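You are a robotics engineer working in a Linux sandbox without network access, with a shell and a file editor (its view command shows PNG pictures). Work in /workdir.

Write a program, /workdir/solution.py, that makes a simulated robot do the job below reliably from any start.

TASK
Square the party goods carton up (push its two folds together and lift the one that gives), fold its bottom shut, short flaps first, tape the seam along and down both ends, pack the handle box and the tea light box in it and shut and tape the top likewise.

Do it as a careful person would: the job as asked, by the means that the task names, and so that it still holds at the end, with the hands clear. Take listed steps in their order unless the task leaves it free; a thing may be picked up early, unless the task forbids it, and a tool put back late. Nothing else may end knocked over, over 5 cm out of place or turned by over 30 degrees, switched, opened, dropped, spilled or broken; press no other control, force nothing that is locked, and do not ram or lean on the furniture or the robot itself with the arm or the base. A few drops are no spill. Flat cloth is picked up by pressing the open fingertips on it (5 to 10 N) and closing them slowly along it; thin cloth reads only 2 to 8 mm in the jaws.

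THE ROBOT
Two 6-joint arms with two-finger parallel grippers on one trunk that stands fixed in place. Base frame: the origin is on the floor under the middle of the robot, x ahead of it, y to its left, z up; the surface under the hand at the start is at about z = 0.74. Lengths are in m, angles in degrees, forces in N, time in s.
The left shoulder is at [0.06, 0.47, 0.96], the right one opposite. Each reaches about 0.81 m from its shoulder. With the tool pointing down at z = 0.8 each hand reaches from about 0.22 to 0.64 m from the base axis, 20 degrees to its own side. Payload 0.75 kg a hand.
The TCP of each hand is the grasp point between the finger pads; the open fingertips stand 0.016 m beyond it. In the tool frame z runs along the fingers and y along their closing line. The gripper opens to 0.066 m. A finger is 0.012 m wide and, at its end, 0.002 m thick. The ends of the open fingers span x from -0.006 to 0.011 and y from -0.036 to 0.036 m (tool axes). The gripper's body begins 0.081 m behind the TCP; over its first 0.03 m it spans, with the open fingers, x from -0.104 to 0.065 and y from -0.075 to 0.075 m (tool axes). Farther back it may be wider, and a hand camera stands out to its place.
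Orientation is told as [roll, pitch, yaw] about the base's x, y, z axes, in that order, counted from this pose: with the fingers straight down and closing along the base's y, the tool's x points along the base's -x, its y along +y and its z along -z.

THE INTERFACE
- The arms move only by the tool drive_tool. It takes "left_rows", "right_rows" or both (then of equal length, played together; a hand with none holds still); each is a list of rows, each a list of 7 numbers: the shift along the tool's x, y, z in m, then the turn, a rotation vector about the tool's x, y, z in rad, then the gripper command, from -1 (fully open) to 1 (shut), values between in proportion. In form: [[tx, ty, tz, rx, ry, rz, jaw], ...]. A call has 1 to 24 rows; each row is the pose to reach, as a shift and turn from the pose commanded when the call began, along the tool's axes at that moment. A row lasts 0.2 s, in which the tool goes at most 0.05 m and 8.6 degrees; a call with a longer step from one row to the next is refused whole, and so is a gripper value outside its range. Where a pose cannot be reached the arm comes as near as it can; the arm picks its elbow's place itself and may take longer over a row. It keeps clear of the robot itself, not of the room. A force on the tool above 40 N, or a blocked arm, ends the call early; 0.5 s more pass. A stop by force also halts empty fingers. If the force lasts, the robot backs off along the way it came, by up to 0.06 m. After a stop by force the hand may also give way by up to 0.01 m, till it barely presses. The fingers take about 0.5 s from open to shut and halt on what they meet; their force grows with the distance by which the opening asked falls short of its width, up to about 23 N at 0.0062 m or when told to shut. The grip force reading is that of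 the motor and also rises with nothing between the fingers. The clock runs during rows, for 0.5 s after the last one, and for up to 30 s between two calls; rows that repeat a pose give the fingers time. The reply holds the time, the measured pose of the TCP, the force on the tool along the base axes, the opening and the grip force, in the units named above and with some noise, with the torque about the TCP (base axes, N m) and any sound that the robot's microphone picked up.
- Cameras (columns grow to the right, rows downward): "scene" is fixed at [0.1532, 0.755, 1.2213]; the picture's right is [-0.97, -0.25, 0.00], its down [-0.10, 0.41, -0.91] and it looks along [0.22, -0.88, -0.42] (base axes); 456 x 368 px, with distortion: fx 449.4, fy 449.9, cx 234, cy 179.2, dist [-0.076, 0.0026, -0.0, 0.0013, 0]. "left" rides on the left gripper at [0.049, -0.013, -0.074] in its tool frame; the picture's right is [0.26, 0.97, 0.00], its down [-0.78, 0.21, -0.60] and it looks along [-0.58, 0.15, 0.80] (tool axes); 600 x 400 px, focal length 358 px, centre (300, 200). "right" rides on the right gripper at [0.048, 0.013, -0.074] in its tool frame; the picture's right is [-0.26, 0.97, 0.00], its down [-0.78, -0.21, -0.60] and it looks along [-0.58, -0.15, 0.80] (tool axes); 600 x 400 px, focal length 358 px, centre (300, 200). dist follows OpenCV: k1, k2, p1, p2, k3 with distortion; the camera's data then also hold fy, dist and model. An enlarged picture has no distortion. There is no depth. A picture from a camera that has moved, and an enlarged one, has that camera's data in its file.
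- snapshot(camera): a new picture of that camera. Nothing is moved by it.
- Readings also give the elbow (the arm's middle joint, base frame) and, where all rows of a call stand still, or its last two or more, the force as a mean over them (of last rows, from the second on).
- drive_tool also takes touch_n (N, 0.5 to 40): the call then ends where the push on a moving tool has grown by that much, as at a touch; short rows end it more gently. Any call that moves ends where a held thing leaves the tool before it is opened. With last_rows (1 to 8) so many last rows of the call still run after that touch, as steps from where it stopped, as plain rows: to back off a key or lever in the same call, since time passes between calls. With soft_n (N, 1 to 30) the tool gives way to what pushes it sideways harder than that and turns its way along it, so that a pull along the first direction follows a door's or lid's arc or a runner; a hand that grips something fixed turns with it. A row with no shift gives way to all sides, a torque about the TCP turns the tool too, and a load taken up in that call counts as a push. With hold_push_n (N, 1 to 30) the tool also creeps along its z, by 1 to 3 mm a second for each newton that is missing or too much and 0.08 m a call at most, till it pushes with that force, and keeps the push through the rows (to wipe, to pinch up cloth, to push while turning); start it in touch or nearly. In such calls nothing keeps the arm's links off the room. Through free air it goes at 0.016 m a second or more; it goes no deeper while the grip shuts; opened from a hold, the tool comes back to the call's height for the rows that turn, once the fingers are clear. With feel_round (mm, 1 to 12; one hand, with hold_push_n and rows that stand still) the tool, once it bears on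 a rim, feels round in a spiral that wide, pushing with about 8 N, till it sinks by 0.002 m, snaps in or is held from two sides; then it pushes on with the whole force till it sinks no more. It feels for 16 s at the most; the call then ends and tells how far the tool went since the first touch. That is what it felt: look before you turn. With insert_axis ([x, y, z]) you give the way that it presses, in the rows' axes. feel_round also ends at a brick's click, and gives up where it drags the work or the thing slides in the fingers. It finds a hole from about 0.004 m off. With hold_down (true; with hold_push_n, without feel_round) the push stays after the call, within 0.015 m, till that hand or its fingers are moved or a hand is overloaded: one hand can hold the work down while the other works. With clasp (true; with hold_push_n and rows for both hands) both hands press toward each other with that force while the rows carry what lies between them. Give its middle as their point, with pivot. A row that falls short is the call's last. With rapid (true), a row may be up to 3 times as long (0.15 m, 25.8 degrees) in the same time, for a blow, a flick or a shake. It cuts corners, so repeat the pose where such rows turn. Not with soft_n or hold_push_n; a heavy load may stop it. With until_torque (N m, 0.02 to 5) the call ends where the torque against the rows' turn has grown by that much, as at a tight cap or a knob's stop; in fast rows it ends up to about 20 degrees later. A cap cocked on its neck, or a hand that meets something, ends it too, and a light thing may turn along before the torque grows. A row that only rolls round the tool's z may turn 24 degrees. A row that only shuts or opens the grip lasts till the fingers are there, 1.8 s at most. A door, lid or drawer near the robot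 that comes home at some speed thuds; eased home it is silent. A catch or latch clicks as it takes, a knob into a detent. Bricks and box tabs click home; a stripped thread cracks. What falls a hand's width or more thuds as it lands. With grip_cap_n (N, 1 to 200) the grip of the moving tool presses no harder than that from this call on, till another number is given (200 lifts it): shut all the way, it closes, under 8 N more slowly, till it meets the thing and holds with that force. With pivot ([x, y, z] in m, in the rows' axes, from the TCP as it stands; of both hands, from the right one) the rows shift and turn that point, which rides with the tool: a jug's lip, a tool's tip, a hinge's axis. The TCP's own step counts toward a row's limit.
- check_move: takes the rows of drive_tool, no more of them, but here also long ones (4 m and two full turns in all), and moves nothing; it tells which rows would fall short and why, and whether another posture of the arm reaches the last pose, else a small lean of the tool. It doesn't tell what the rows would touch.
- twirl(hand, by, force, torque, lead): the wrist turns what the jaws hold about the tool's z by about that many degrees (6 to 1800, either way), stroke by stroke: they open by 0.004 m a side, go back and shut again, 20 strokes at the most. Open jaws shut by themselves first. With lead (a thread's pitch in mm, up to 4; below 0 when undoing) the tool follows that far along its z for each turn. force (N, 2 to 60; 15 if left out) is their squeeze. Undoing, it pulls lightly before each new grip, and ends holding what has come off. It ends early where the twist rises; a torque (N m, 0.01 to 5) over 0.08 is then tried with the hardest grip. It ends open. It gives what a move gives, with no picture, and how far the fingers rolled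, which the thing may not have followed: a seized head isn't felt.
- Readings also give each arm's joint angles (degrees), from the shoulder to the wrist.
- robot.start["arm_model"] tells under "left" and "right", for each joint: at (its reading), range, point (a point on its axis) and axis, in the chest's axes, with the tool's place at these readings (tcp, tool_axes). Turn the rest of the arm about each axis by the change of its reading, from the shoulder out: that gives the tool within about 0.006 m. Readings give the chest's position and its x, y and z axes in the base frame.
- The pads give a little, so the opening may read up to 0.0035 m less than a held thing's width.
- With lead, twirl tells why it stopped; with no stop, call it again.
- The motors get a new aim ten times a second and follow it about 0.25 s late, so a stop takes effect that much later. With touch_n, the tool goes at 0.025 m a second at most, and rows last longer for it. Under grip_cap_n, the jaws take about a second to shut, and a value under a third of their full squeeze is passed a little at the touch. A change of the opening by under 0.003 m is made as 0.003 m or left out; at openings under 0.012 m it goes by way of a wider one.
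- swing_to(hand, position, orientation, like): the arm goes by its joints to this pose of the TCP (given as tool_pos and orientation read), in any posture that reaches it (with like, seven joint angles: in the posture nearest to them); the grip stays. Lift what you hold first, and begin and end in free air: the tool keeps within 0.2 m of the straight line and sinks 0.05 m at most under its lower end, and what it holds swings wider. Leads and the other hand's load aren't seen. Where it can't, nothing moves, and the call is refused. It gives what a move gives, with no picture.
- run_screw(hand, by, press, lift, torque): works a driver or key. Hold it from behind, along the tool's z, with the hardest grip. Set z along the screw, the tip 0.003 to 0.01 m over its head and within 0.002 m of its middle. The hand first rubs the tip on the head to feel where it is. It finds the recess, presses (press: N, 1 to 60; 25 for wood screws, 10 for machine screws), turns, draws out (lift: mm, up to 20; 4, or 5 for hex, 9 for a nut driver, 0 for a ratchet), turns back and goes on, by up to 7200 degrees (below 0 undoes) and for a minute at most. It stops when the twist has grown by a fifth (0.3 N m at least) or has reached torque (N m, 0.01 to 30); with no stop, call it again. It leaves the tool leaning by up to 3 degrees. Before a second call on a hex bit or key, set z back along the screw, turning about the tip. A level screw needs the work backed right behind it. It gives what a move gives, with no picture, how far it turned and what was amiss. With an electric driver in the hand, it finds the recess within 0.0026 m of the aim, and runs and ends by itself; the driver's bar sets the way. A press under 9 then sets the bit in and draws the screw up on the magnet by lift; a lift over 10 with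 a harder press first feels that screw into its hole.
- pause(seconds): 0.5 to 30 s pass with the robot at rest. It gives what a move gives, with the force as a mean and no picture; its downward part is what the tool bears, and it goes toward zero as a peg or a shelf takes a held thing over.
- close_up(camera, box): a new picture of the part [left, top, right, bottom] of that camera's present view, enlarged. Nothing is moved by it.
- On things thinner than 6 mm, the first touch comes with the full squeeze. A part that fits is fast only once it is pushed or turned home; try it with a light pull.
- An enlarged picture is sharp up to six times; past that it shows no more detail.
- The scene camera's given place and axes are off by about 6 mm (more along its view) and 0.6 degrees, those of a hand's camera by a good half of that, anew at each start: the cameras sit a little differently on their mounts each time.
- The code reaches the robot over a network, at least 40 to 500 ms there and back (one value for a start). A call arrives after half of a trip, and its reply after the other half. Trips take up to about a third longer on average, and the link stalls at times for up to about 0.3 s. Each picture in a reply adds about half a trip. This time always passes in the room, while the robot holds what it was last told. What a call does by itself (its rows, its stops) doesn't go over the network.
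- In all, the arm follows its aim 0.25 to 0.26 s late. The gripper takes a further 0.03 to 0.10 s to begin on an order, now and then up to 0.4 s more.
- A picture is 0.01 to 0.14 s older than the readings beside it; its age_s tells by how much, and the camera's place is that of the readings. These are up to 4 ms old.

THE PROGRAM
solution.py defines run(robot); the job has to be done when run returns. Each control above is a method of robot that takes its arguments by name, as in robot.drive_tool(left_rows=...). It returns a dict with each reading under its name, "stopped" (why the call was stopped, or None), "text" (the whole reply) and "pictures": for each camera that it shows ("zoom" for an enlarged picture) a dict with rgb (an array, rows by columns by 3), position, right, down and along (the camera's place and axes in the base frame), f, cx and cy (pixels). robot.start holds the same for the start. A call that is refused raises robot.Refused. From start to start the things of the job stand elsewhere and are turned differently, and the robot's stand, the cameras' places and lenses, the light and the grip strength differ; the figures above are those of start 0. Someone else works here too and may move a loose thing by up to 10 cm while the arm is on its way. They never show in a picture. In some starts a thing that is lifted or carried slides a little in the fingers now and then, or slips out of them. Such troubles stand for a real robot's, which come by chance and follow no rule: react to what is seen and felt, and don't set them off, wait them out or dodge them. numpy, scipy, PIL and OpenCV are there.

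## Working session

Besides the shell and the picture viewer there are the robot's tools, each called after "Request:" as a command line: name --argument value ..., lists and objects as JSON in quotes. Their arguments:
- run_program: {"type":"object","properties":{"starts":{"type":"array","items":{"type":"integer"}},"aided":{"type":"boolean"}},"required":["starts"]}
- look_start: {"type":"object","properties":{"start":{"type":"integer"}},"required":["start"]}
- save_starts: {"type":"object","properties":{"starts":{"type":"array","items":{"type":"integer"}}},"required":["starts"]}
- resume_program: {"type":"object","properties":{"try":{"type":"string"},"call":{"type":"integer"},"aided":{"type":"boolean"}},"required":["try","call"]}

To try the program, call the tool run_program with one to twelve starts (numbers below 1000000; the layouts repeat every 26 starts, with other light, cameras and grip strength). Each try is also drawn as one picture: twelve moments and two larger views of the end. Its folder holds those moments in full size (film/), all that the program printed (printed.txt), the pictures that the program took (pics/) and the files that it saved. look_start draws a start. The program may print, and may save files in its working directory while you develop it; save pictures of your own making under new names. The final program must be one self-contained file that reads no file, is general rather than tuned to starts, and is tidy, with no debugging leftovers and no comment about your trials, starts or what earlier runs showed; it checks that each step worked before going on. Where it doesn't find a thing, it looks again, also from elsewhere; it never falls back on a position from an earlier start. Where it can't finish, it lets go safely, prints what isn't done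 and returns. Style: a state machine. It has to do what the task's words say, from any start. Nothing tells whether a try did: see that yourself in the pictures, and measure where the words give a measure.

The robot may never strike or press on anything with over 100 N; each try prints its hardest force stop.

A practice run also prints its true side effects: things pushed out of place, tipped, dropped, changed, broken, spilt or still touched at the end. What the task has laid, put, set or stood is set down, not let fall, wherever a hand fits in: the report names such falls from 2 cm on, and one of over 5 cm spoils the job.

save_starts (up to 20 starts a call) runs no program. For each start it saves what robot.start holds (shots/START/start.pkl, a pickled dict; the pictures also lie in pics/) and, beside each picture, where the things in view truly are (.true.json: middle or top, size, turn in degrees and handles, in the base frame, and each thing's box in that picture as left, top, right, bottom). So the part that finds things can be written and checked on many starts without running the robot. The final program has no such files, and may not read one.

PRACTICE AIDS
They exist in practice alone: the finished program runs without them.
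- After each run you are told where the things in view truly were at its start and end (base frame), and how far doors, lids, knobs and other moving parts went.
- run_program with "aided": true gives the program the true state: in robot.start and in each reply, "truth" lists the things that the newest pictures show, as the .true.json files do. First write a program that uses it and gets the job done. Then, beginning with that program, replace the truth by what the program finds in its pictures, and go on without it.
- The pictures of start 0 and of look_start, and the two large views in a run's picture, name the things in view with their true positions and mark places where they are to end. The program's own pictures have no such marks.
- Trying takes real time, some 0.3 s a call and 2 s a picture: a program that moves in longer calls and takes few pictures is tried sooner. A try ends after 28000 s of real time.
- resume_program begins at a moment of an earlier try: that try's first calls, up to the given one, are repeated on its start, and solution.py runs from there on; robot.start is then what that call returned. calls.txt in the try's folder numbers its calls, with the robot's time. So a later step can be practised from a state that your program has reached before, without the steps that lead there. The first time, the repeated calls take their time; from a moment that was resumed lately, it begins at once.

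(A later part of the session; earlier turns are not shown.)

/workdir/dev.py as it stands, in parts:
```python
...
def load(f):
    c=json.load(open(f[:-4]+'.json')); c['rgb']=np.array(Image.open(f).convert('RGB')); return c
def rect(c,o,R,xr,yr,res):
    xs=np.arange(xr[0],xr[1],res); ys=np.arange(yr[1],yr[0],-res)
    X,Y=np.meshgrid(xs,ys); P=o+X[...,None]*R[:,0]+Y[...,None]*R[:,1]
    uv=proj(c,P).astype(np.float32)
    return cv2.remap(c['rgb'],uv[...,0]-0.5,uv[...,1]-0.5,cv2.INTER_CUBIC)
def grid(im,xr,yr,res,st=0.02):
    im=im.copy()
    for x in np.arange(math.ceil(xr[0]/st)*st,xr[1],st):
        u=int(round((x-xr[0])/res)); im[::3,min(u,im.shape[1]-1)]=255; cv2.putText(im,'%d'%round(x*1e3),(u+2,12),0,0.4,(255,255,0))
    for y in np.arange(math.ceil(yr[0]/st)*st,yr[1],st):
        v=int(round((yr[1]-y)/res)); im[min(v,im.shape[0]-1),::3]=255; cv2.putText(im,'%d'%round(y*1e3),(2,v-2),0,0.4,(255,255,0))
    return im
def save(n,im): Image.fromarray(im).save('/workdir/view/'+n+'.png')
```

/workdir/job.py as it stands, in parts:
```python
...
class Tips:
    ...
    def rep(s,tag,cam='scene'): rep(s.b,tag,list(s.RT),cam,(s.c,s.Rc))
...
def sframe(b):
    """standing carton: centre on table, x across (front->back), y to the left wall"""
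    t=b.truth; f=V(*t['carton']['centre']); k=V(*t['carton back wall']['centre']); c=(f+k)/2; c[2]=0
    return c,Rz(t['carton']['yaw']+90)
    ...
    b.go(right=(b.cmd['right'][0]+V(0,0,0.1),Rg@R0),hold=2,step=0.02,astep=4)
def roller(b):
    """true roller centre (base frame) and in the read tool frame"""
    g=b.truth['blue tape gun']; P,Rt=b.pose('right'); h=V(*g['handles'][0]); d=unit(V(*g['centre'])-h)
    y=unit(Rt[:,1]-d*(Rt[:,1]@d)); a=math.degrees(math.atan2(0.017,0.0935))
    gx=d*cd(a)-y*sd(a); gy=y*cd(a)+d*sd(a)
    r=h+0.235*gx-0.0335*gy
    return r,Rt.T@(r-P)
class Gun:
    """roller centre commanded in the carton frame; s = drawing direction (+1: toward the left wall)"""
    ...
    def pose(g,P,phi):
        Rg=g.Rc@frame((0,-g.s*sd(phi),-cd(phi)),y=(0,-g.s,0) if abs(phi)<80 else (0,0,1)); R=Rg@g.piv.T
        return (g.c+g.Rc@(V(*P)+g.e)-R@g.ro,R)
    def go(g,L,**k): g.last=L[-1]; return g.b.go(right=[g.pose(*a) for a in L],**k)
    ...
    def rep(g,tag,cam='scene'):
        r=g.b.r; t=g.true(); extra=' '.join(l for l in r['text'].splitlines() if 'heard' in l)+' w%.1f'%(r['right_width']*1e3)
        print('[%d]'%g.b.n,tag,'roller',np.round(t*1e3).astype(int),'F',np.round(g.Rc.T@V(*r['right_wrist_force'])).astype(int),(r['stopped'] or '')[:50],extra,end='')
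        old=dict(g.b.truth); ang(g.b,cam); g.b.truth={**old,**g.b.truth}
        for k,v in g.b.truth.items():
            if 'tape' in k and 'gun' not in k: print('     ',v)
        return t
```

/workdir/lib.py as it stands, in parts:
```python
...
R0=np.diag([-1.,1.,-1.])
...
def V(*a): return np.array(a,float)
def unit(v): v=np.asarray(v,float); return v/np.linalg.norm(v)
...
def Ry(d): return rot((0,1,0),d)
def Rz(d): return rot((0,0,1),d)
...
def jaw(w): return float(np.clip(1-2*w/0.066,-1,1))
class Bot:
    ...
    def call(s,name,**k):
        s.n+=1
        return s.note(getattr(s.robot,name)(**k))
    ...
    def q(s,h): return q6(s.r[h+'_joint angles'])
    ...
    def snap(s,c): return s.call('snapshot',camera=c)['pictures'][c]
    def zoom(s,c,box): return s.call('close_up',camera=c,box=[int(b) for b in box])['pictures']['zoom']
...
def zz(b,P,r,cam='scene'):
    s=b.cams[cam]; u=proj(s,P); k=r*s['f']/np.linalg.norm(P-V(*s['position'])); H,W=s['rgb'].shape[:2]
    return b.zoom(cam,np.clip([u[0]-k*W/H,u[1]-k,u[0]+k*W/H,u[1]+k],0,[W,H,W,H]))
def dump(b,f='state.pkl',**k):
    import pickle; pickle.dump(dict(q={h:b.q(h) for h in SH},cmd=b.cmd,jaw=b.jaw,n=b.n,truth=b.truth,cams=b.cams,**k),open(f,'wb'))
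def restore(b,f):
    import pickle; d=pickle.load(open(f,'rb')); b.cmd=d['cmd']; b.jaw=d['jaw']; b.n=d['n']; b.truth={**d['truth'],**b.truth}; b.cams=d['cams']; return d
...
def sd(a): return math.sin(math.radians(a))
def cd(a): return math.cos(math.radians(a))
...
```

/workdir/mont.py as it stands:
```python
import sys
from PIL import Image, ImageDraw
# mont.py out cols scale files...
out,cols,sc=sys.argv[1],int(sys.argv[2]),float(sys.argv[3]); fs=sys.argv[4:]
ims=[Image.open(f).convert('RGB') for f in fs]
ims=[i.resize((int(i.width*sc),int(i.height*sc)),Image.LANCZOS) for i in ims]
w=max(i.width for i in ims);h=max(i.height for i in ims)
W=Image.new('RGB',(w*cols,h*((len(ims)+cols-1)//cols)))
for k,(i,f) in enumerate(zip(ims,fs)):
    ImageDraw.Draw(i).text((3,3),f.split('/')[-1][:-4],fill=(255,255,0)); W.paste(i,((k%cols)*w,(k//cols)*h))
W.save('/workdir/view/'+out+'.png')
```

Request:
resume_program --try "039_start7" --call 223 --aided true

```text
start 7: the program crashed; ended at 300 s after 32 calls; force stops 0; side effects: tape gun is still touched; picture: runs/040_start7/film.png
truly, at the start (base frame, m): party goods carton middle [0.387, -0.025, 0.742], turned -90.0 degrees; handle box middle [0.359, 0.245, 0.759], turned -70.0 degrees; party goods carton inside top [0.332, -0.025, 0.828], turned -90.0 degrees; tea light box middle [0.573, 0.256, 0.758], turned 177.0 degrees; party goods carton left bottom flap middle [0.287, 0.011, 0.749], turned to 0.0 degrees (shut 90.0, open 0.0); party goods carton front bottom flap middle [0.283, -0.025, 0.742], turned to 0.0 degrees (shut 90.0, open 0.0); party goods carton back bottom flap middle [0.282, -0.194, 0.752], turned to 0.0 degrees (shut 90.0, open 0.0); party goods carton left wall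 middle [0.387, 0.01, 0.749], turned to 2.0 degrees (shut 90.0, open 0.0); party goods carton back wall middle [0.386, -0.195, 0.752], turned to 178.0 degrees (shut 90.0, open 0.0); party goods carton left top flap middle [0.487, 0.009, 0.749], turned to 0.0 degrees (shut 90.0, open 0.0); party goods carton front top flap middle [0.491, -0.026, 0.742], turned to 0.0 degrees (shut 90.0, open 0.0); party goods carton back top flap middle [0.49, -0.196, 0.752], turned to 0.0 degrees (shut 90.0, open 0.0)
truly, at the end (base frame, m): party goods carton middle [0.253, -0.03, 0.886], turned -124.0 degrees; handle box middle [0.368, 0.254, 0.767], turned -93.0 degrees; party goods carton inside top [0.324, -0.079, 0.941], turned -124.0 degrees; tea light box middle [0.573, 0.256, 0.758], turned 177.0 degrees; party goods carton left bottom flap middle [0.368, -0.014, 0.943], turned to 90.0 degrees (shut 90.0, open 0.0); blue tape gun middle [0.137, -0.356, 1.125], turned 54.0 degrees; party goods carton left wall middle [0.393, 0.021, 0.886], turned to 89.4 degrees (shut 90.0, open 0.0); party goods carton front bottom flap middle [0.288, -0.054, 0.947], turned to 90.3 degrees (shut 90.0, open 0.0); party goods carton back bottom flap middle [0.36, -0.105, 0.947], turned to 90.0 degrees (shut 90.0, open 0.0); party goods carton right bottom flap middle [0.28, -0.145, 0.943], turned to 90.0 degrees (shut 90.0, open 0.0); party goods carton back wall middle [0.395, -0.129, 0.886], turned to 90.6 degrees (shut 90.0, open 0.0); party goods carton left top flap middle [0.393, 0.021, 0.786], turned to 0.1 degrees (shut 90.0, open 0.0); party goods carton right wall middle [0.256, -0.18, 0.886], turned to 89.4 degrees (shut 90.0, open 0.0); party goods carton front top flap middle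 [0.256, -0.033, 0.783], turned to 5.8 degrees (shut 90.0, open 0.0); party goods carton right top flap middle [0.256, -0.18, 0.786], turned to 0.0 degrees (shut 90.0, open 0.0)
truly, parts that move: party goods carton left bottom flap turns from 90 (shut) to 0 (open) degrees: 0 at the start, 0 to 90 on the way, 90 at the end; party goods carton front bottom flap turns from 90 (shut) to 0 (open) degrees: 0 at the start, 0 to 90.3 on the way, 90.3 at the end; party goods carton back bottom flap turns from 90 (shut) to 0 (open) degrees: 0 at the start, 0 to 90 on the way, 90 at the end; party goods carton left wall turns from 90 (shut) to 0 (open) degrees: 2 at the start, 2 to 89.4 on the way, 89.4 at the end; party goods carton back wall turns from 90 (shut) to 0 (open) degrees: 178 at the start, 90.6 to 178 on the way, 90.6 at the end; party goods carton left top flap turns from 90 (shut) to 0 (open) degrees: 0 at the start, 0 to 0.1 on the way, 0.1 at the end; party goods carton front top flap turns from 90 (shut) to 0 (open) degrees: 0 at the start, 0 to 5.8 on the way, 5.8 at the end; party goods carton back top flap turns from 90 (shut) to 0 (open) degrees: 0 at the start, 0 to 0 on the way, 0 at the end
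[226] up roller [  9  12 964] F [-1 -7 -9]   w21.8    C [0.253, -0.03, 0.886] -124.0 90 bbf=90 fbf=90
[229] up roller [ 12  11 973] F [ -2  -8 -11]   w21.8    C [0.253, -0.03, 0.886] -124.0 90 bbf=90 fbf=90
[232] up roller [ 11  12 981] F [ -1  -7 -11]   w21.8    C [0.253, -0.03, 0.886] -124.0 90 bbf=90 fbf=90
[235] up roller [ 11  10 987] F [ -1  -7 -11]   w21.8    C [0.253, -0.03, 0.886] -124.0 90 bbf=90 fbf=90
[238] up roller [ 11  11 995] F [  0  -7 -11]   w21.8    C [0.253, -0.03, 0.886] -124.0 90 bbf=90 fbf=90
[241] up roller [  10   12 1003] F [ -1  -7 -12]   w21.8    C [0.253, -0.03, 0.886] -124.0 90 bbf=90 fbf=90
[244] up roller [  11   11 1008] F [  0  -8 -12]   w21.8    C [0.253, -0.03, 0.886] -124.0 90 bbf=90 fbf=90
[247] away roller [   6 -194 1001] F [1 4 1]  heard: snap w21.8    C [0.253, -0.03, 0.886] -124.0 90 bbf=90 fbf=90
[249] left up  l[368 -17 956] F[-6  4 -3]     C [0.253, -0.03, 0.886] -124.0 90 bbf=90 fbf=90
[251] left up  l[ 372   35 1032] F[ 5 -3 -2]     C [0.253, -0.03, 0.886] -124.0 90 bbf=90 fbf=90
Traceback (most recent call last):
  File "solution.py", line 16, in run
    b.swing('right',p,R,q); b.snap('right')
    ~~~~~~~^^^^^^^^^^^^^^^
  File "/workdir/lib.py", line 121, in swing
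    r=s.call('swing_to',hand=h,position=[float(a) for a in p],orientation=[float(a) for a in R2rpy(R)],**k)
  File "/workdir/lib.py", line 69, in call
    return s.note(getattr(s.robot,name)(**k))
                  ~~~~~~~~~~~~~~~~~~~~~^^^^^
Refused: it found no way there; nothing moved
```

```bash
cd /workdir; python3 mont.py a 2 1.3 $(ls runs/040_start7/pics/*zoom.png | tail -1) $(ls runs/040_start7/pics/*right.png | tail -1); tail -3 runs/040_start7/calls.txt
```

```text
252 297.8 s snapshot
253 298.0 s close_up
254 299.3 s drive_tool
```

View /workdir/view/a.png

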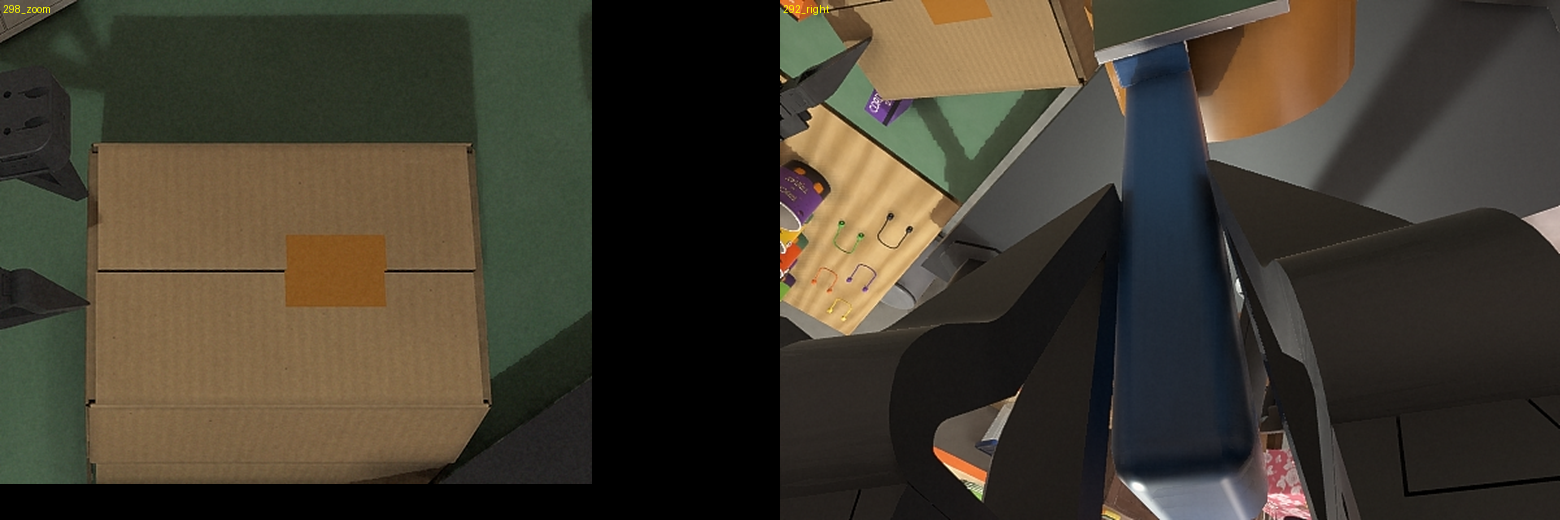

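```bash
cd /workdir; cat > solution.py <<'E'
import sys; sys.path.insert(0,'/workdir')
from job import *
def run(robot):
    b=Bot(robot,False); d=restore(b,'/workdir/runs/036_start7/state.pkl'); b.only=['front bottom','back bottom']
    b.call('pause',seconds=0.5)
    c,Rc=sframe(b); zt=0.9465
    G=Gun(b,(c,Rc),1,V(0.0354,-0.0239,0.2447)); G.e=d['e']
    yw=-0.1235-0.012
    G.go([((0,yw,0.91),-20)],step=0.005,hold=1)
    G.go([((0,yw+0.04,0.91),-20)],step=0.005,hold=2); G.rep('press')
    G.go([((0,yw-0.005,0.91),-20)],step=0.005,hold=1); G.rep('ease')
    G.go([((0,yw-0.005,0.975),-20),((0,-0.11,0.975),-20)],step=0.005,hold=1); G.rep('over')
    zz(b,c+Rc@V(0,-0.12,zt),0.15)
    G.go([((0,-0.11,0.95),-20)],step=0.005,hold=1); G.rep('down')
    G.go([((0,-0.02,0.95),-20)],step=0.005,hold=1); G.rep('along')
    G.go([((0,-0.02,0.975),-20)],step=0.005,hold=1); G.rep('up')
    b.go(left=(b.cmd['left'][0]+V(0,0,0.04),None),step=0.01,hold=1); rep(b,'left up',['left'])
    b.go(left=(b.cmd['left'][0]+V(0.0,0.2,0.1),None),hold=1)
    G.go([((0,0.03,0.975),-30)],step=0.005,hold=1); G.rep('skip')
    zz(b,c+Rc@V(0,-0.0,zt),0.15)
    G.go([((0,0.03,0.955),-30)],step=0.005,hold=1); G.rep('down')
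    G.go([((0,0.1,0.955),-30)],step=0.005,hold=1); G.rep('along')
    G.go([((0,0.16,0.96),-35)],step=0.005,hold=1); G.rep('out')
    zz(b,c+Rc@V(0,0.05,zt),0.17)
    for f in (-45,-55,-65,-75):
        G.go([((0,0.16,0.96),f)],astep=3,hold=1); G.rep('lean')
    zz(b,c+Rc@V(0,0.05,zt),0.17)
    G.go([((0,0.14,1.02),-60),((0,-0.05,1.02),-30),((0,-0.22,1.0),-20)],hold=1); G.rep('away')
    zz(b,c+Rc@V(0,0.0,zt),0.17)
    p,R=b.cmd['right']; b.go(right=(p,R@Rz(80)),hold=2); print(b.q('right')); b.snap('right')
    dump(b,e=G.e)
E
python3 dry.py runs/036_start7
```

```text
dry: margin {'left': 29.21519129512714, 'right': 26.146274408629992} {'left': array([  23.,   13.,   81.,   41.,   94., -101.]), 'right': array([  48.,  -17.,  119.,   34.,   28., -126.])}Traceback (most recent call last):
  File "/workdir/dry.py", line 37, in <module>
    with contextlib.redirect_stdout(buf): runpy.run_path('/workdir/solution.py')['run'](f)
                                          ~~~~~~~~~~~~~~~~~~~~~~~~~~~~~~~~~~~~~~~~~~~~~^^^
  File "/workdir/solution.py", line 26, in run
    G.go([((0,0.16,0.96),f)],astep=3,hold=1); G.rep('lean')
    ~~~~^^^^^^^^^^^^^^^^^^^^^^^^^^^^^^^^^^^^
  File "/workdir/job.py", line 72, in go
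    def go(g,L,**k): g.last=L[-1]; return g.b.go(right=[g.pose(*a) for a in L],**k)
                                          ~~~~~~^^^^^^^^^^^^^^^^^^^^^^^^^^^^^^^^^^^
  File "/workdir/lib.py", line 99, in go
    if q2 is None or margin(q2)<0: raise RuntimeError(f'unreachable {tag} {h} row {k} p={p} z={R[:,2]} q={q2}')
                                   ^^^^^^^^^^^^^^^^^^^^^^^^^^^^^^^^^^^^^^^^^^^^^^^^^^^^^^^^^^^^^^^^^^^^^^^^^^^^
RuntimeError: unreachable  right row 3 p=[ 0.2952 -0.14    1.048 ] z=[ 0.3829  0.8237 -0.4183] q=[  46.208   -18.8512  134.9136   90.3725   17.0764 -184.7019]
```

```bash
cd /workdir; python3 - <<'E'
s=open('solution.py').read()
s=s.replace("""    for f in (-45,-55,-65,-75):
        G.go([((0,0.16,0.96),f)],astep=3,hold=1); G.rep('lean')""","""    for f,z in ((-45,0.96),(-52,0.96),(-52,0.95),(-52,0.94)):
        G.go([((0,0.16,z),f)],astep=3,hold=1); G.rep('lean')""").replace("((0,0.14,1.02),-60)","((0,0.16,1.02),-45)")
open('solution.py','w').write(s)
E
python3 dry.py runs/036_start7
```

```text
dry: margin {'left': 29.21519129512714, 'right': 13.83117130630555} {'left': array([  23.,   13.,   81.,   41.,   94., -101.]), 'right': array([ 31., -39.,  91.,  17., 112., -28.])}
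```

Request:
resume_program --try "036_start7" --call 167 --aided true

```text
start 7: the program ran to its end; ended at 294 s after 57 calls; force stops 0; side effects: tape gun is still touched; picture: runs/041_start7/film.png
truly, at the start (base frame, m): party goods carton middle [0.387, -0.025, 0.742], turned -90.0 degrees; handle box middle [0.359, 0.245, 0.759], turned -70.0 degrees; party goods carton inside top [0.332, -0.025, 0.828], turned -90.0 degrees; tea light box middle [0.573, 0.256, 0.758], turned 177.0 degrees; party goods carton left bottom flap middle [0.287, 0.011, 0.749], turned to 0.0 degrees (shut 90.0, open 0.0); party goods carton front bottom flap middle [0.283, -0.025, 0.742], turned to 0.0 degrees (shut 90.0, open 0.0); party goods carton back bottom flap middle [0.282, -0.194, 0.752], turned to 0.0 degrees (shut 90.0, open 0.0); party goods carton left wall middle [0.387, 0.01, 0.749], turned to 2.0 degrees (shut 90.0, open 0.0); party goods carton back wall middle [0.386, -0.195, 0.752], turned to 178.0 degrees (shut 90.0, open 0.0); party goods carton left top flap middle [0.487, 0.009, 0.749], turned to 0.0 degrees (shut 90.0, open 0.0); party goods carton front top flap middle [0.491, -0.026, 0.742], turned to 0.0 degrees (shut 90.0, open 0.0); party goods carton back top flap middle [0.49, -0.196, 0.752], turned to 0.0 degrees (shut 90.0, open 0.0)
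truly, at the end (base frame, m): party goods carton middle [0.251, -0.029, 0.886], turned -124.0 degrees; handle box middle [0.368, 0.254, 0.767], turned -93.0 degrees; party goods carton inside top [0.323, -0.078, 0.941], turned -124.0 degrees; tea light box middle [0.573, 0.256, 0.758], turned 177.0 degrees; blue tape gun middle [0.137, -0.318, 1.128], turned 99.0 degrees; party goods carton left bottom flap middle [0.367, -0.014, 0.943], turned to 90.0 degrees (shut 90.0, open 0.0); party goods carton left wall middle [0.391, 0.022, 0.886], turned to 89.4 degrees (shut 90.0, open 0.0); party goods carton front bottom flap middle [0.287, -0.054, 0.947], turned to 90.3 degrees (shut 90.0, open 0.0); party goods carton back bottom flap middle [0.358, -0.104, 0.947], turned to 90.3 degrees (shut 90.0, open 0.0); party goods carton left top flap middle [0.392, 0.022, 0.786], turned to 0.1 degrees (shut 90.0, open 0.0); party goods carton back wall middle [0.394, -0.128, 0.886], turned to 90.6 degrees (shut 90.0, open 0.0); party goods carton right bottom flap middle [0.279, -0.144, 0.943], turned to 90.0 degrees (shut 90.0, open 0.0); party goods carton front top flap middle [0.256, -0.032, 0.783], turned to 6.6 degrees (shut 90.0, open 0.0); party goods carton right wall middle [0.254, -0.18, 0.886], turned to 89.4 degrees (shut 90.0, open 0.0); party goods carton back top flap middle [0.395, -0.129, 0.783], turned to -0.7 degrees (shut 90.0, open 0.0)
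truly, parts that move: party goods carton left bottom flap turns from 90 (shut) to 0 (open) degrees: 0 at the start, 0 to 90 on the way, 90 at the end; party goods carton front bottom flap turns from 90 (shut) to 0 (open) degrees: 0 at the start, 0 to 90.3 on the way, 90.3 at the end; party goods carton back bottom flap turns from 90 (shut) to 0 (open) degrees: 0 at the start, 0 to 90.3 on the way, 90.3 at the end; party goods carton left wall turns from 90 (shut) to 0 (open) degrees: 2 at the start, 2 to 89.4 on the way, 89.4 at the end; party goods carton back wall turns from 90 (shut) to 0 (open) degrees: 178 at the start, 90.6 to 178 on the way, 90.6 at the end; party goods carton left top flap turns from 90 (shut) to 0 (open) degrees: 0 at the start, 0 to 0.1 on the way, 0.1 at the end; party goods carton front top flap turns from 90 (shut) to 0 (open) degrees: 0 at the start, 0 to 6.8 on the way, 6.6 at the end; party goods carton back top flap turns from 90 (shut) to 0 (open) degrees: 0 at the start, -0.7 to 0 on the way, -0.7 at the end
[171] press roller [   5 -134  895] F [  0 -10  -8]  heard: rip w23.1    C [0.253, -0.029, 0.887] -124.0 90 bbf=88 fbf=90
[174] ease roller [   7 -140  909] F [0 5 0]   w21.8    C [0.253, -0.03, 0.886] -124.0 90 bbf=88 fbf=90
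[177] over roller [   5 -117  972] F [  1  -4 -10]   w21.8    C [0.253, -0.03, 0.886] -124.0 90 bbf=88 fbf=90
[181] down roller [  2 -92 961] F [2 4 4]  heard: snap, rip w22.2    C [0.253, -0.03, 0.886] -124.0 90 bbf=90 fbf=90
[184] along roller [  3  -5 959] F [ 0 -4 -4]  heard: snap, rip w22.4    C [0.253, -0.03, 0.886] -124.0 90 bbf=90 fbf=90
[187] up roller [  4 -20 974] F [ -1  -6 -10]   w21.8    C [0.253, -0.03, 0.886] -124.0 90 bbf=90 fbf=90
[189] left up  l[369 -17 959] F[-6  4 -2]     C [0.253, -0.03, 0.886] -124.0 90 bbf=90 fbf=90
[193] skip roller [  7  32 965] F [0 9 2]   w21.8    C [0.253, -0.03, 0.886] -124.0 90 bbf=90 fbf=90
[197] down roller [  5  43 960] F [1 6 4]  heard: rip w22.2    C [0.253, -0.03, 0.886] -124.0 90 bbf=90 fbf=90
[200] along roller [  5 109 960] F [ 0 -7 -6]   w22.0    C [0.253, -0.03, 0.886] -124.0 90 bbf=90 fbf=90
[203] out roller [  8 154 948] F [-1 -8 -8]  heard: snap w21.8    C [0.253, -0.03, 0.886] -124.0 90 bbf=90 fbf=90
[207] lean roller [  3 167 967] F [1 4 8]   w21.8    C [0.252, -0.03, 0.886] -124.0 90 bbf=90 fbf=90
[210] lean roller [ -1 171 985] F [ 1 -3 13]   w21.8    C [0.251, -0.029, 0.886] -124.0 90 bbf=90 fbf=90
[213] lean roller [ -1 184 998] F [ 2 -3 10]   w23.1    C [0.251, -0.029, 0.886] -124.0 90 bbf=90 fbf=90
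[216] lean roller [  -1  188 1003] F [ 1 -1 14]   w23.1    C [0.253, -0.027, 0.888] -124.0 90 bbf=90 fbf=90
[220] away roller [  -4 -220 1005] F [0 2 0]   w21.8    C [0.251, -0.029, 0.886] -124.0 90 bbf=90 fbf=90
[ 30.2 -39.5  91.3  17.2 112.8 -28.6]
```

```bash
cd /workdir; python3 mont.py a 3 1.0 $(ls runs/041_start7/pics/*zoom.png | tail -5) $(ls runs/041_start7/pics/*right.png | tail -1)
```

```text
(no output)
```

View /workdir/view/a.png

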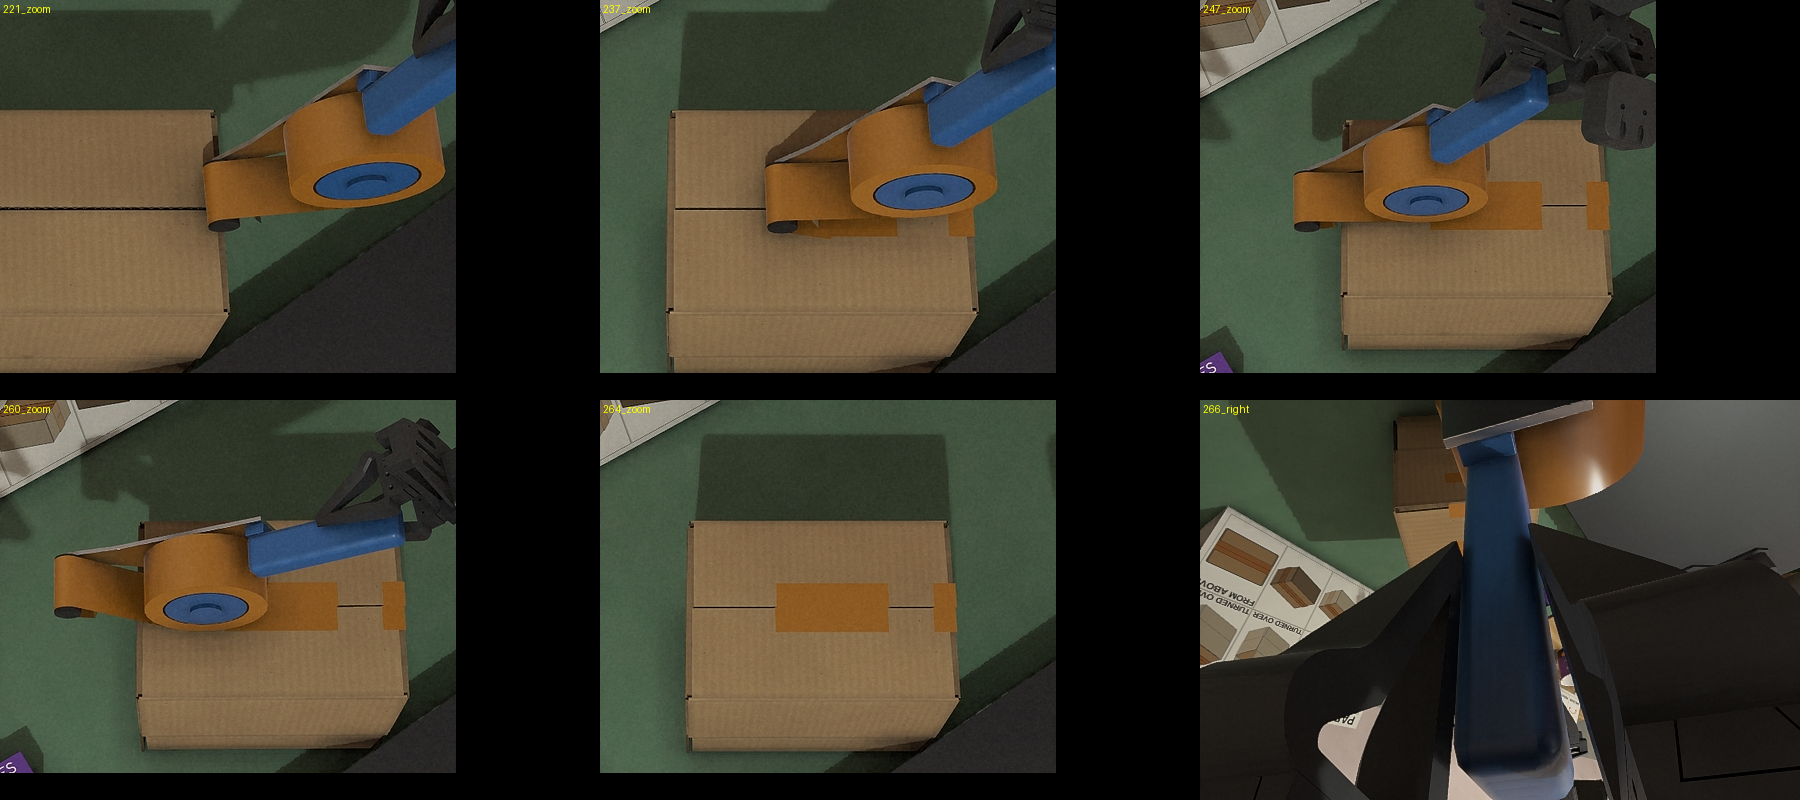

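```bash
cd /workdir; cat lay.py dev.py; python3 lay.py
```

```text
import json,glob
from lib import *
def things(s):
    T={}
    for f in glob.glob(f'/workdir/shots/{s}/pics/*.true.json'):
        for t in json.load(open(f))['things']: T[t['name'].replace('party goods ','')]=t
    return T
if __name__=='__main__':
  for s in range(26):
    T=things(s); o=''
    for k in ('carton','handle box','tea light box','blue tape gun','carton leaflet'):
        t=T.get(k); o+=' | %5.2f %5.2f %4d'%(t['centre'][0],t['centre'][1],t['yaw']) if t else ' |'+' '*17
    print('%2d'%s,o)
import json,cv2,glob,pickle
from PIL import Image
from lib import *
def load(f):
    c=json.load(open(f[:-4]+'.json')); c['rgb']=np.array(Image.open(f).convert('RGB')); return c
def rect(c,o,R,xr,yr,res):
    xs=np.arange(xr[0],xr[1],res); ys=np.arange(yr[1],yr[0],-res)
    X,Y=np.meshgrid(xs,ys); P=o+X[...,None]*R[:,0]+Y[...,None]*R[:,1]
    uv=proj(c,P).astype(np.float32)
    return cv2.remap(c['rgb'],uv[...,0]-0.5,uv[...,1]-0.5,cv2.INTER_CUBIC)
def grid(im,xr,yr,res,st=0.02):
    im=im.copy()
    for x in np.arange(math.ceil(xr[0]/st)*st,xr[1],st):
        u=int(round((x-xr[0])/res)); im[::3,min(u,im.shape[1]-1)]=255; cv2.putText(im,'%d'%round(x*1e3),(u+2,12),0,0.4,(255,255,0))
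    for y in np.arange(math.ceil(yr[0]/st)*st,yr[1],st):
        v=int(round((yr[1]-y)/res)); im[min(v,im.shape[0]-1),::3]=255; cv2.putText(im,'%d'%round(y*1e3),(2,v-2),0,0.4,(255,255,0))
    return im
def save(n,im): Image.fromarray(im).save('/workdir/view/'+n+'.png')
 0  |  0.27 -0.13  -64 |  0.27  0.19  -99 |  0.44  0.11  -46 |                  |                 
 1  |  0.40 -0.17  -83 |  0.39  0.16  -55 |  0.53  0.10   88 |  0.53 -0.63   28 |  0.78 -0.27  -87
 2  |  0.44 -0.22  -75 |  0.36  0.03  -85 |  0.50  0.04  -49 |  0.58 -0.62   28 |                 
 3  |  0.53 -0.24 -103 |  0.36  0.13   51 |  0.53  0.04   -1 |                  |                 
 4  |  0.46 -0.12 -114 |  0.38  0.20  -94 |  0.61  0.12  -65 |                  |                 
 5  |  0.45 -0.25 -111 |  0.39  0.09 -104 |  0.53  0.06  -24 |  0.40 -0.69    7 |  0.75 -0.27  -92
 6  |  0.39 -0.07 -116 |  0.27  0.34   62 |  0.41  0.28  119 |                  |  0.70 -0.04  -88
 7  |  0.39 -0.03  -90 |  0.36  0.24  -70 |  0.57  0.26  177 |                  |                 
 8  |  0.39 -0.24  -70 |  0.40  0.17  160 |  0.49  0.01  166 |                  |                 
 9  |  0.27 -0.24  -80 |  0.26  0.00  120 |  0.49  0.07 -109 |  0.40 -0.64    3 |  0.69 -0.36  -93
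10  |  0.49 -0.23  -90 |  0.34  0.10  109 |  0.47  0.00   88 |  0.45 -0.65   10 |                 
11  |  0.46 -0.13 -103 |  0.40  0.10   93 |  0.52  0.17  -24 |                  |                 
12  |  0.38 -0.13  -90 |  0.26  0.16   89 |  0.45  0.18  -83 |                  |  0.76 -0.23  -90
13  |  0.43 -0.03  -90 |  0.37  0.18  103 |  0.59  0.28   90 |                  |                 
14  |  0.44 -0.07  -72 |  0.41  0.30   96 |  0.56  0.27   33 |                  |                 
15  |  0.29 -0.10  -70 |  0.29  0.18   98 |  0.43  0.16 -115 |  0.35 -0.55    4 |  0.68 -0.22  -87
16  |  0.34 -0.15  -78 |  0.44  0.19  -85 |  0.28  0.08   57 |  0.52 -0.62    1 |  0.76 -0.31  -87
17  |  0.40 -0.05  -80 |  0.32  0.16   39 |  0.52  0.24   -4 |  0.40 -0.50   10 |                 
18  |                  |  0.29  0.24   10 |  0.47  0.32  103 |                  |                 
19  |  0.34  0.01  -95 |  0.36  0.30   87 |  0.48  0.26  174 |                  |                 
20  |  0.34 -0.14  -79 |  0.32  0.06  166 |  0.45  0.26   94 |  0.36 -0.52    5 |  0.69 -0.10  -92
21  |  0.42 -0.07  -70 |  0.53  0.26  -52 |  0.65  0.10   23 |                  |  0.78 -0.22  -91
22  |  0.39 -0.30  -93 |  0.28  0.02   -6 |  0.40 -0.06   87 |  0.44 -0.68   20 |                 
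23  |                  |  0.38 -0.01  140 |  0.56  0.00  -72 |  0.46 -0.72   -1 |  0.74 -0.26  -88
24  |                  |  0.25  0.30  -51 |  0.48  0.22  111 |  0.35 -0.50   10 |                 
25  |  0.40 -0.08  -62 |  0.36  0.21  -54 |  0.57  0.14  141 |                  |  0.77 -0.09  -88
```

```bash
cd /workdir; cat > /tmp/edge.py <<'E'
import sys; sys.path.insert(0,'/workdir')
from dev import *
ims=[]
for s in range(26):
    c=load(glob.glob(f'/workdir/shots/{s}/pics/*scene.png')[0])
    im=rect(c,V(0,0,0.74),np.column_stack([V(0,-1,0),V(1,0,0),V(0,0,1)]),(-0.5,0.9),(0.0,0.9),0.005)
    for x in (0.1,0.2,0.3,0.4,0.5,0.6,0.7): im[int((0.9-x)/0.005),::4]=(255,255,255) if x!=0.3 else (255,0,0)
    im[::4,100]=255
    cv2.putText(im,str(s),(2,14),0,0.5,(255,255,0)); ims.append(im)
ims+= [ims[0]*0]*4
save('a',np.vstack([np.hstack(ims[i:i+5]) for i in range(0,30,5)]))
E
python3 /tmp/edge.py
```

```text
(no output)
```

View /workdir/view/a.png

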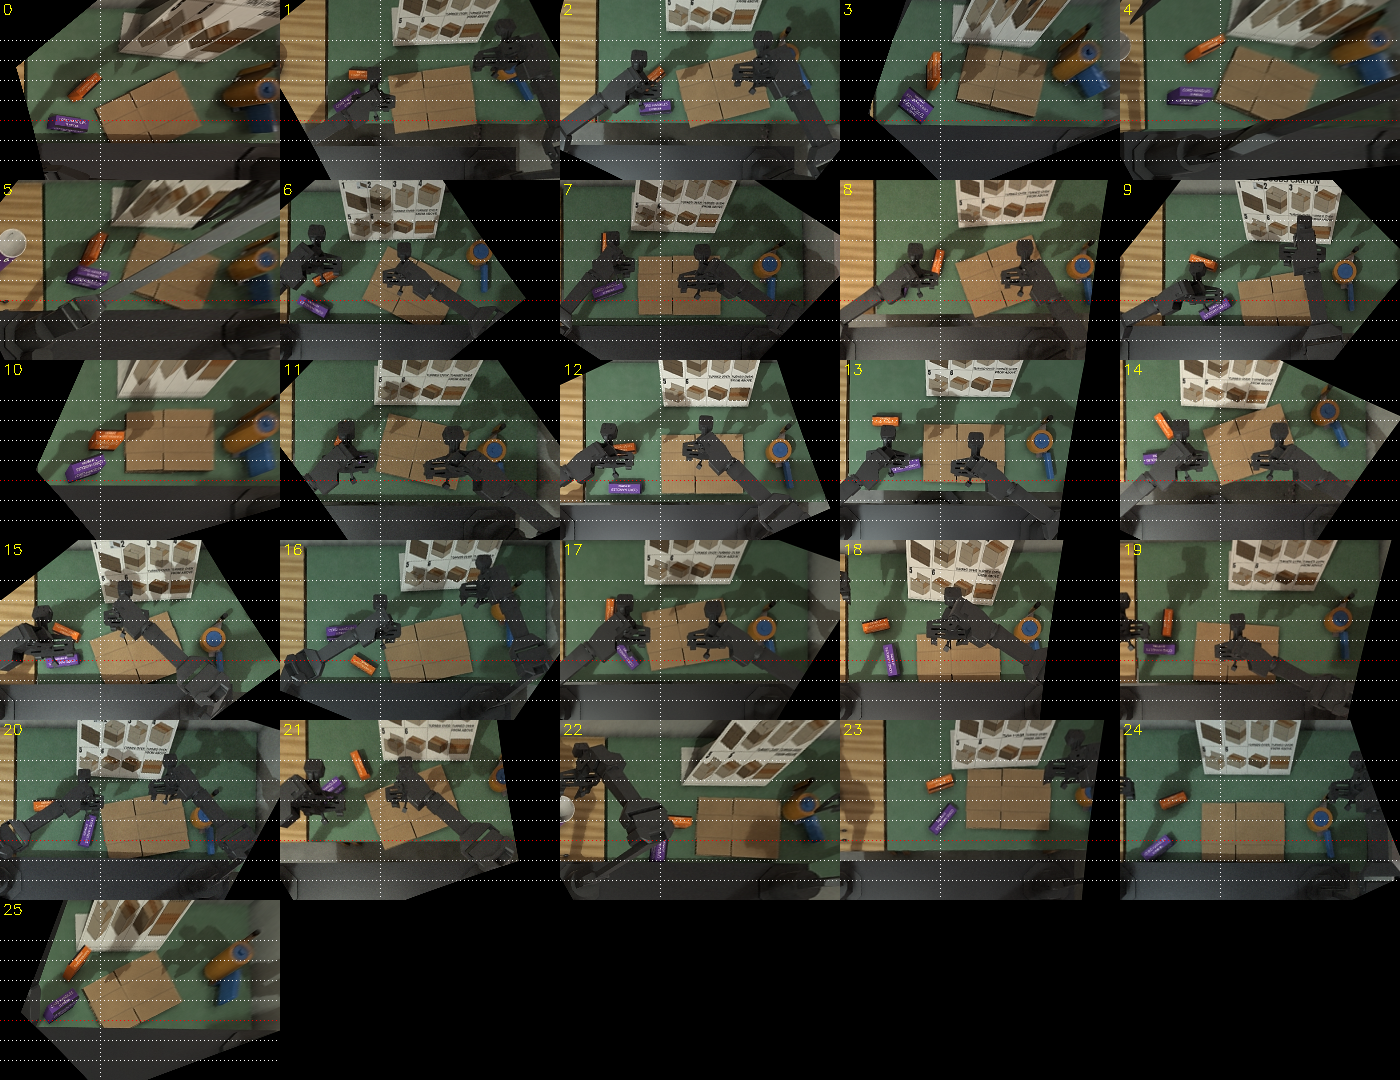

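```bash
cd /workdir; python3 - <<'E'
s=open('job.py').read()
s=s.replace("def roller(b):","def roller(b,sg=1):").replace("y=unit(Rt[:,1]-d*(Rt[:,1]@d));","y=sg*unit(Rt[:,1]-d*(Rt[:,1]@d));")
s+='''
def inhand(b,sg=1):
    b.snap('scene'); b.snap('right'); r,t=roller(b,sg); g=b.truth['blue tape gun']; P,Rt=b.pose('right'); h=Rt.T@(V(*g['handles'][0])-P); d=t-h
    print('[%d] roller'%b.n,np.round(r*1e3),'tool',np.round(t*1e3),'handle',np.round(h*1e3),'beta %.1f'%math.degrees(math.atan2(d[0],d[2])),'pry %.1f'%(math.degrees(math.asin(d[1]/0.2374))+8.1*sg),'w %.1f'%(b.r['right_width']*1e3),b.r['right_gripper_force'])
    return t
'''
open('job.py','w').write(s)
E
cat > solution.py <<'E'
import sys; sys.path.insert(0,'/workdir')
from job import *
import lay,pickle
def run(robot):
    b=Bot(robot,False); d=restore(b,'/workdir/runs/041_start7/state.pkl'); b.only=['front bottom','back bottom']
    b.call('pause',seconds=0.5)
    g=pickle.load(open('/tmp/gun7.pkl','rb')); Rg=Rz(g['yaw']); p=V(*g['handles'][0])
    P=V(0.33,-0.5,1.1)
    b.go(right=(P,Rg@R0),hold=2); inhand(b)
    for t in (-20,-40,-60,-30,0,20):
        b.go(right=(P,Rg@Ry(t)@R0),hold=3,astep=4); print(t,end=' '); inhand(b)
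    def lift(a,t): return (p+Rg@V(0.247*(1-cd(a))-0.029*sd(a),0,0.247*sd(a)+0.029*(cd(a)-1)-0.003),Rg@Ry(-t)@R0)
    b.go(right=(lift(80,25)[0]+V(-0.04,0,0.03),lift(80,25)[1]),hold=2,astep=4); inhand(b)
    b.go(right=[lift(a,a*25/70) for a in range(70,-1,-5)],step=0.015,hold=2); inhand(b)
    b.go(right=(None,None,jaw(0.05)),hold=3)
    b.go(right=(b.cmd['right'][0]+V(0,0,0.2),None,-1),hold=1); b.snap('right'); print(g,b.truth['blue tape gun'])
    zz(b,V(*g['centre']),0.13)
    dump(b)
E
python3 - <<'E'
import sys,json,glob,pickle; sys.path.insert(0,'/workdir')
import os
for r in sorted(glob.glob('/workdir/runs/0*_start7/state.pkl'))[:8]:
    d=pickle.load(open(r,'rb')); g=d['truth'].get('blue tape gun')
    if g and g['centre'][2]<0.78: pickle.dump(g,open('/tmp/gun7.pkl','wb')); print(r,g); break
E
python3 dry.py runs/041_start7; tail -1 runs/041_start7/calls.txt
```

```text
/workdir/runs/012_start7/state.pkl {'name': 'blue tape gun', 'centre': [0.438, -0.541, 0.769], 'size': [0.307, 0.125, 0.058], 'yaw': -3.0, 'tilt': 0, 'foot_top_z': [0.74, 0.798], 'handles': [[0.344, -0.553, 0.769]]}

dry: margin {'left': 999, 'right': 11.347101492699437} {'left': array([  23.,   14.,   80.,   43.,   95., -101.]), 'right': array([-16.,  -9., 118.,   0.,  71., -13.])}
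224 294.1 s snapshot
```

Request:
resume_program --try "041_start7" --call 224 --aided true

```text
start 7: the program ran to its end; ended at 331 s after 33 calls; force stops 0; side effects: none; picture: runs/042_start7/film.png
truly, at the start (base frame, m): party goods carton middle [0.387, -0.025, 0.742], turned -90.0 degrees; handle box middle [0.359, 0.245, 0.759], turned -70.0 degrees; party goods carton inside top [0.332, -0.025, 0.828], turned -90.0 degrees; tea light box middle [0.573, 0.256, 0.758], turned 177.0 degrees; party goods carton left bottom flap middle [0.287, 0.011, 0.749], turned to 0.0 degrees (shut 90.0, open 0.0); party goods carton front bottom flap middle [0.283, -0.025, 0.742], turned to 0.0 degrees (shut 90.0, open 0.0); party goods carton back bottom flap middle [0.282, -0.194, 0.752], turned to 0.0 degrees (shut 90.0, open 0.0); party goods carton left wall middle [0.387, 0.01, 0.749], turned to 2.0 degrees (shut 90.0, open 0.0); party goods carton back wall middle [0.386, -0.195, 0.752], turned to 178.0 degrees (shut 90.0, open 0.0); party goods carton left top flap middle [0.487, 0.009, 0.749], turned to 0.0 degrees (shut 90.0, open 0.0); party goods carton front top flap middle [0.491, -0.026, 0.742], turned to 0.0 degrees (shut 90.0, open 0.0); party goods carton back top flap middle [0.49, -0.196, 0.752], turned to 0.0 degrees (shut 90.0, open 0.0)
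truly, at the end (base frame, m): party goods carton middle [0.251, -0.029, 0.886], turned -124.0 degrees; handle box middle [0.368, 0.254, 0.767], turned -93.0 degrees; party goods carton inside top [0.323, -0.078, 0.941], turned -124.0 degrees; tea light box middle [0.573, 0.256, 0.758], turned 177.0 degrees; blue tape gun middle [0.435, -0.539, 0.769], turned -3.0 degrees; party goods carton left bottom flap middle [0.367, -0.014, 0.943], turned to 90.0 degrees (shut 90.0, open 0.0); party goods carton left wall middle [0.391, 0.022, 0.886], turned to 89.4 degrees (shut 90.0, open 0.0); party goods carton front bottom flap middle [0.287, -0.054, 0.947], turned to 90.3 degrees (shut 90.0, open 0.0); party goods carton back bottom flap middle [0.358, -0.104, 0.947], turned to 90.3 degrees (shut 90.0, open 0.0); party goods carton right bottom flap middle [0.279, -0.144, 0.943], turned to 90.0 degrees (shut 90.0, open 0.0); party goods carton right wall middle [0.254, -0.18, 0.886], turned to 89.4 degrees (shut 90.0, open 0.0); party goods carton front top flap middle [0.256, -0.032, 0.783], turned to 6.6 degrees (shut 90.0, open 0.0)
truly, parts that move: party goods carton left bottom flap turns from 90 (shut) to 0 (open) degrees: 0 at the start, 0 to 90 on the way, 90 at the end; party goods carton front bottom flap turns from 90 (shut) to 0 (open) degrees: 0 at the start, 0 to 90.3 on the way, 90.3 at the end; party goods carton back bottom flap turns from 90 (shut) to 0 (open) degrees: 0 at the start, 0 to 90.3 on the way, 90.3 at the end; party goods carton left wall turns from 90 (shut) to 0 (open) degrees: 2 at the start, 2 to 89.4 on the way, 89.4 at the end; party goods carton back wall turns from 90 (shut) to 0 (open) degrees: 178 at the start, 90.6 to 178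 on the way, 90.6 at the end; party goods carton left top flap turns from 90 (shut) to 0 (open) degrees: 0 at the start, 0 to 0 on the way, 0 at the end; party goods carton front top flap turns from 90 (shut) to 0 (open) degrees: 0 at the start, 0 to 6.8 on the way, 6.6 at the end; party goods carton back top flap turns from 90 (shut) to 0 (open) degrees: 0 at the start, -0.7 to 0 on the way, -0.7 at the end
[228] roller [ 276. -524.  853.] tool [ 42. -25. 244.] handle [-10.   3.  14.] beta 12.8 pry 1.4 w 21.8 19.7
-20 [231] roller [ 364. -530.  848.] tool [ 43. -25. 247.] handle [-10.   3.  17.] beta 13.1 pry 1.3 w 21.8 20.0
-40 [234] roller [ 397. -534.  854.] tool [ 94. -29. 234.] handle [-7.  3. 21.] beta 25.4 pry 0.5 w 21.8 20.1
-60 [237] roller [ 402. -536.  854.] tool [166. -31. 190.] handle [-3.  3. 27.] beta 46.1 pry -0.2 w 21.8 19.5
-30 [240] roller [ 269. -529.  851.] tool [166. -30. 187.] handle [-4.  3. 25.] beta 46.6 pry 0.1 w 21.8 19.8
0 [243] roller [ 243. -524.  863.] tool [ 81. -27. 236.] handle [-9.  3. 18.] beta 22.6 pry 0.9 w 21.8 20.0
20 [246] roller [ 235. -522.  867.] tool [  5. -26. 247.] handle [-11.   2.  12.] beta 3.8 pry 1.3 w 21.8 19.7
[249] roller [ 536. -593.  768.] tool [ 43. -27. 249.] handle [-10.   2.  19.] beta 12.8 pry 1.0 w 21.8 19.1
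[253] roller [ 574. -594.  769.] tool [-237.  -28.   -5.] handle [-2.  2. -4.] beta -90.1 pry 0.8 w 21.8 19.8
{'name': 'blue tape gun', 'centre': [0.438, -0.541, 0.769], 'size': [0.307, 0.125, 0.058], 'yaw': -3.0, 'tilt': 0, 'foot_top_z': [0.74, 0.798], 'handles': [[0.344, -0.553, 0.769]]} {'name': 'blue tape gun', 'centre': [0.435, -0.539, 0.769], 'size': [0.307, 0.125, 0.058], 'yaw': -3.0, 'tilt': 0, 'foot_top_z': [0.74, 0.798], 'handles': [[0.341, -0.551, 0.769]]}
```

```bash
cd /workdir; python3 - <<'E'
from dev import *
f=sorted(glob.glob('runs/042_start7/pics/*zoom.png'))[-1]; c=load(f)
Rg=Rz(-3); h=V(0.341,-0.551,0); o=h-Rg@V(-0.13,-0.0265,0)
xr=(-0.22,0.15); yr=(-0.11,0.09); ims=[]
for z in (0.744,0.798):
    ims.append(grid(rect(c,o+V(0,0,z),Rg,xr,yr,0.0005),xr,yr,0.0005))
r=load(sorted(glob.glob('runs/042_start7/pics/*right.png'))[-1])
A=np.hstack(ims); B=np.zeros((400,A.shape[1],3),np.uint8); B[:,:600]=r['rgb']; B[:c['rgb'].shape[0],620:620+c['rgb'].shape[1]]=c['rgb'][:400]
save('a',np.vstack([A,B])); print(c['position'])
E
```

```text
[0.0347, 0.2659, 2.0295]
```

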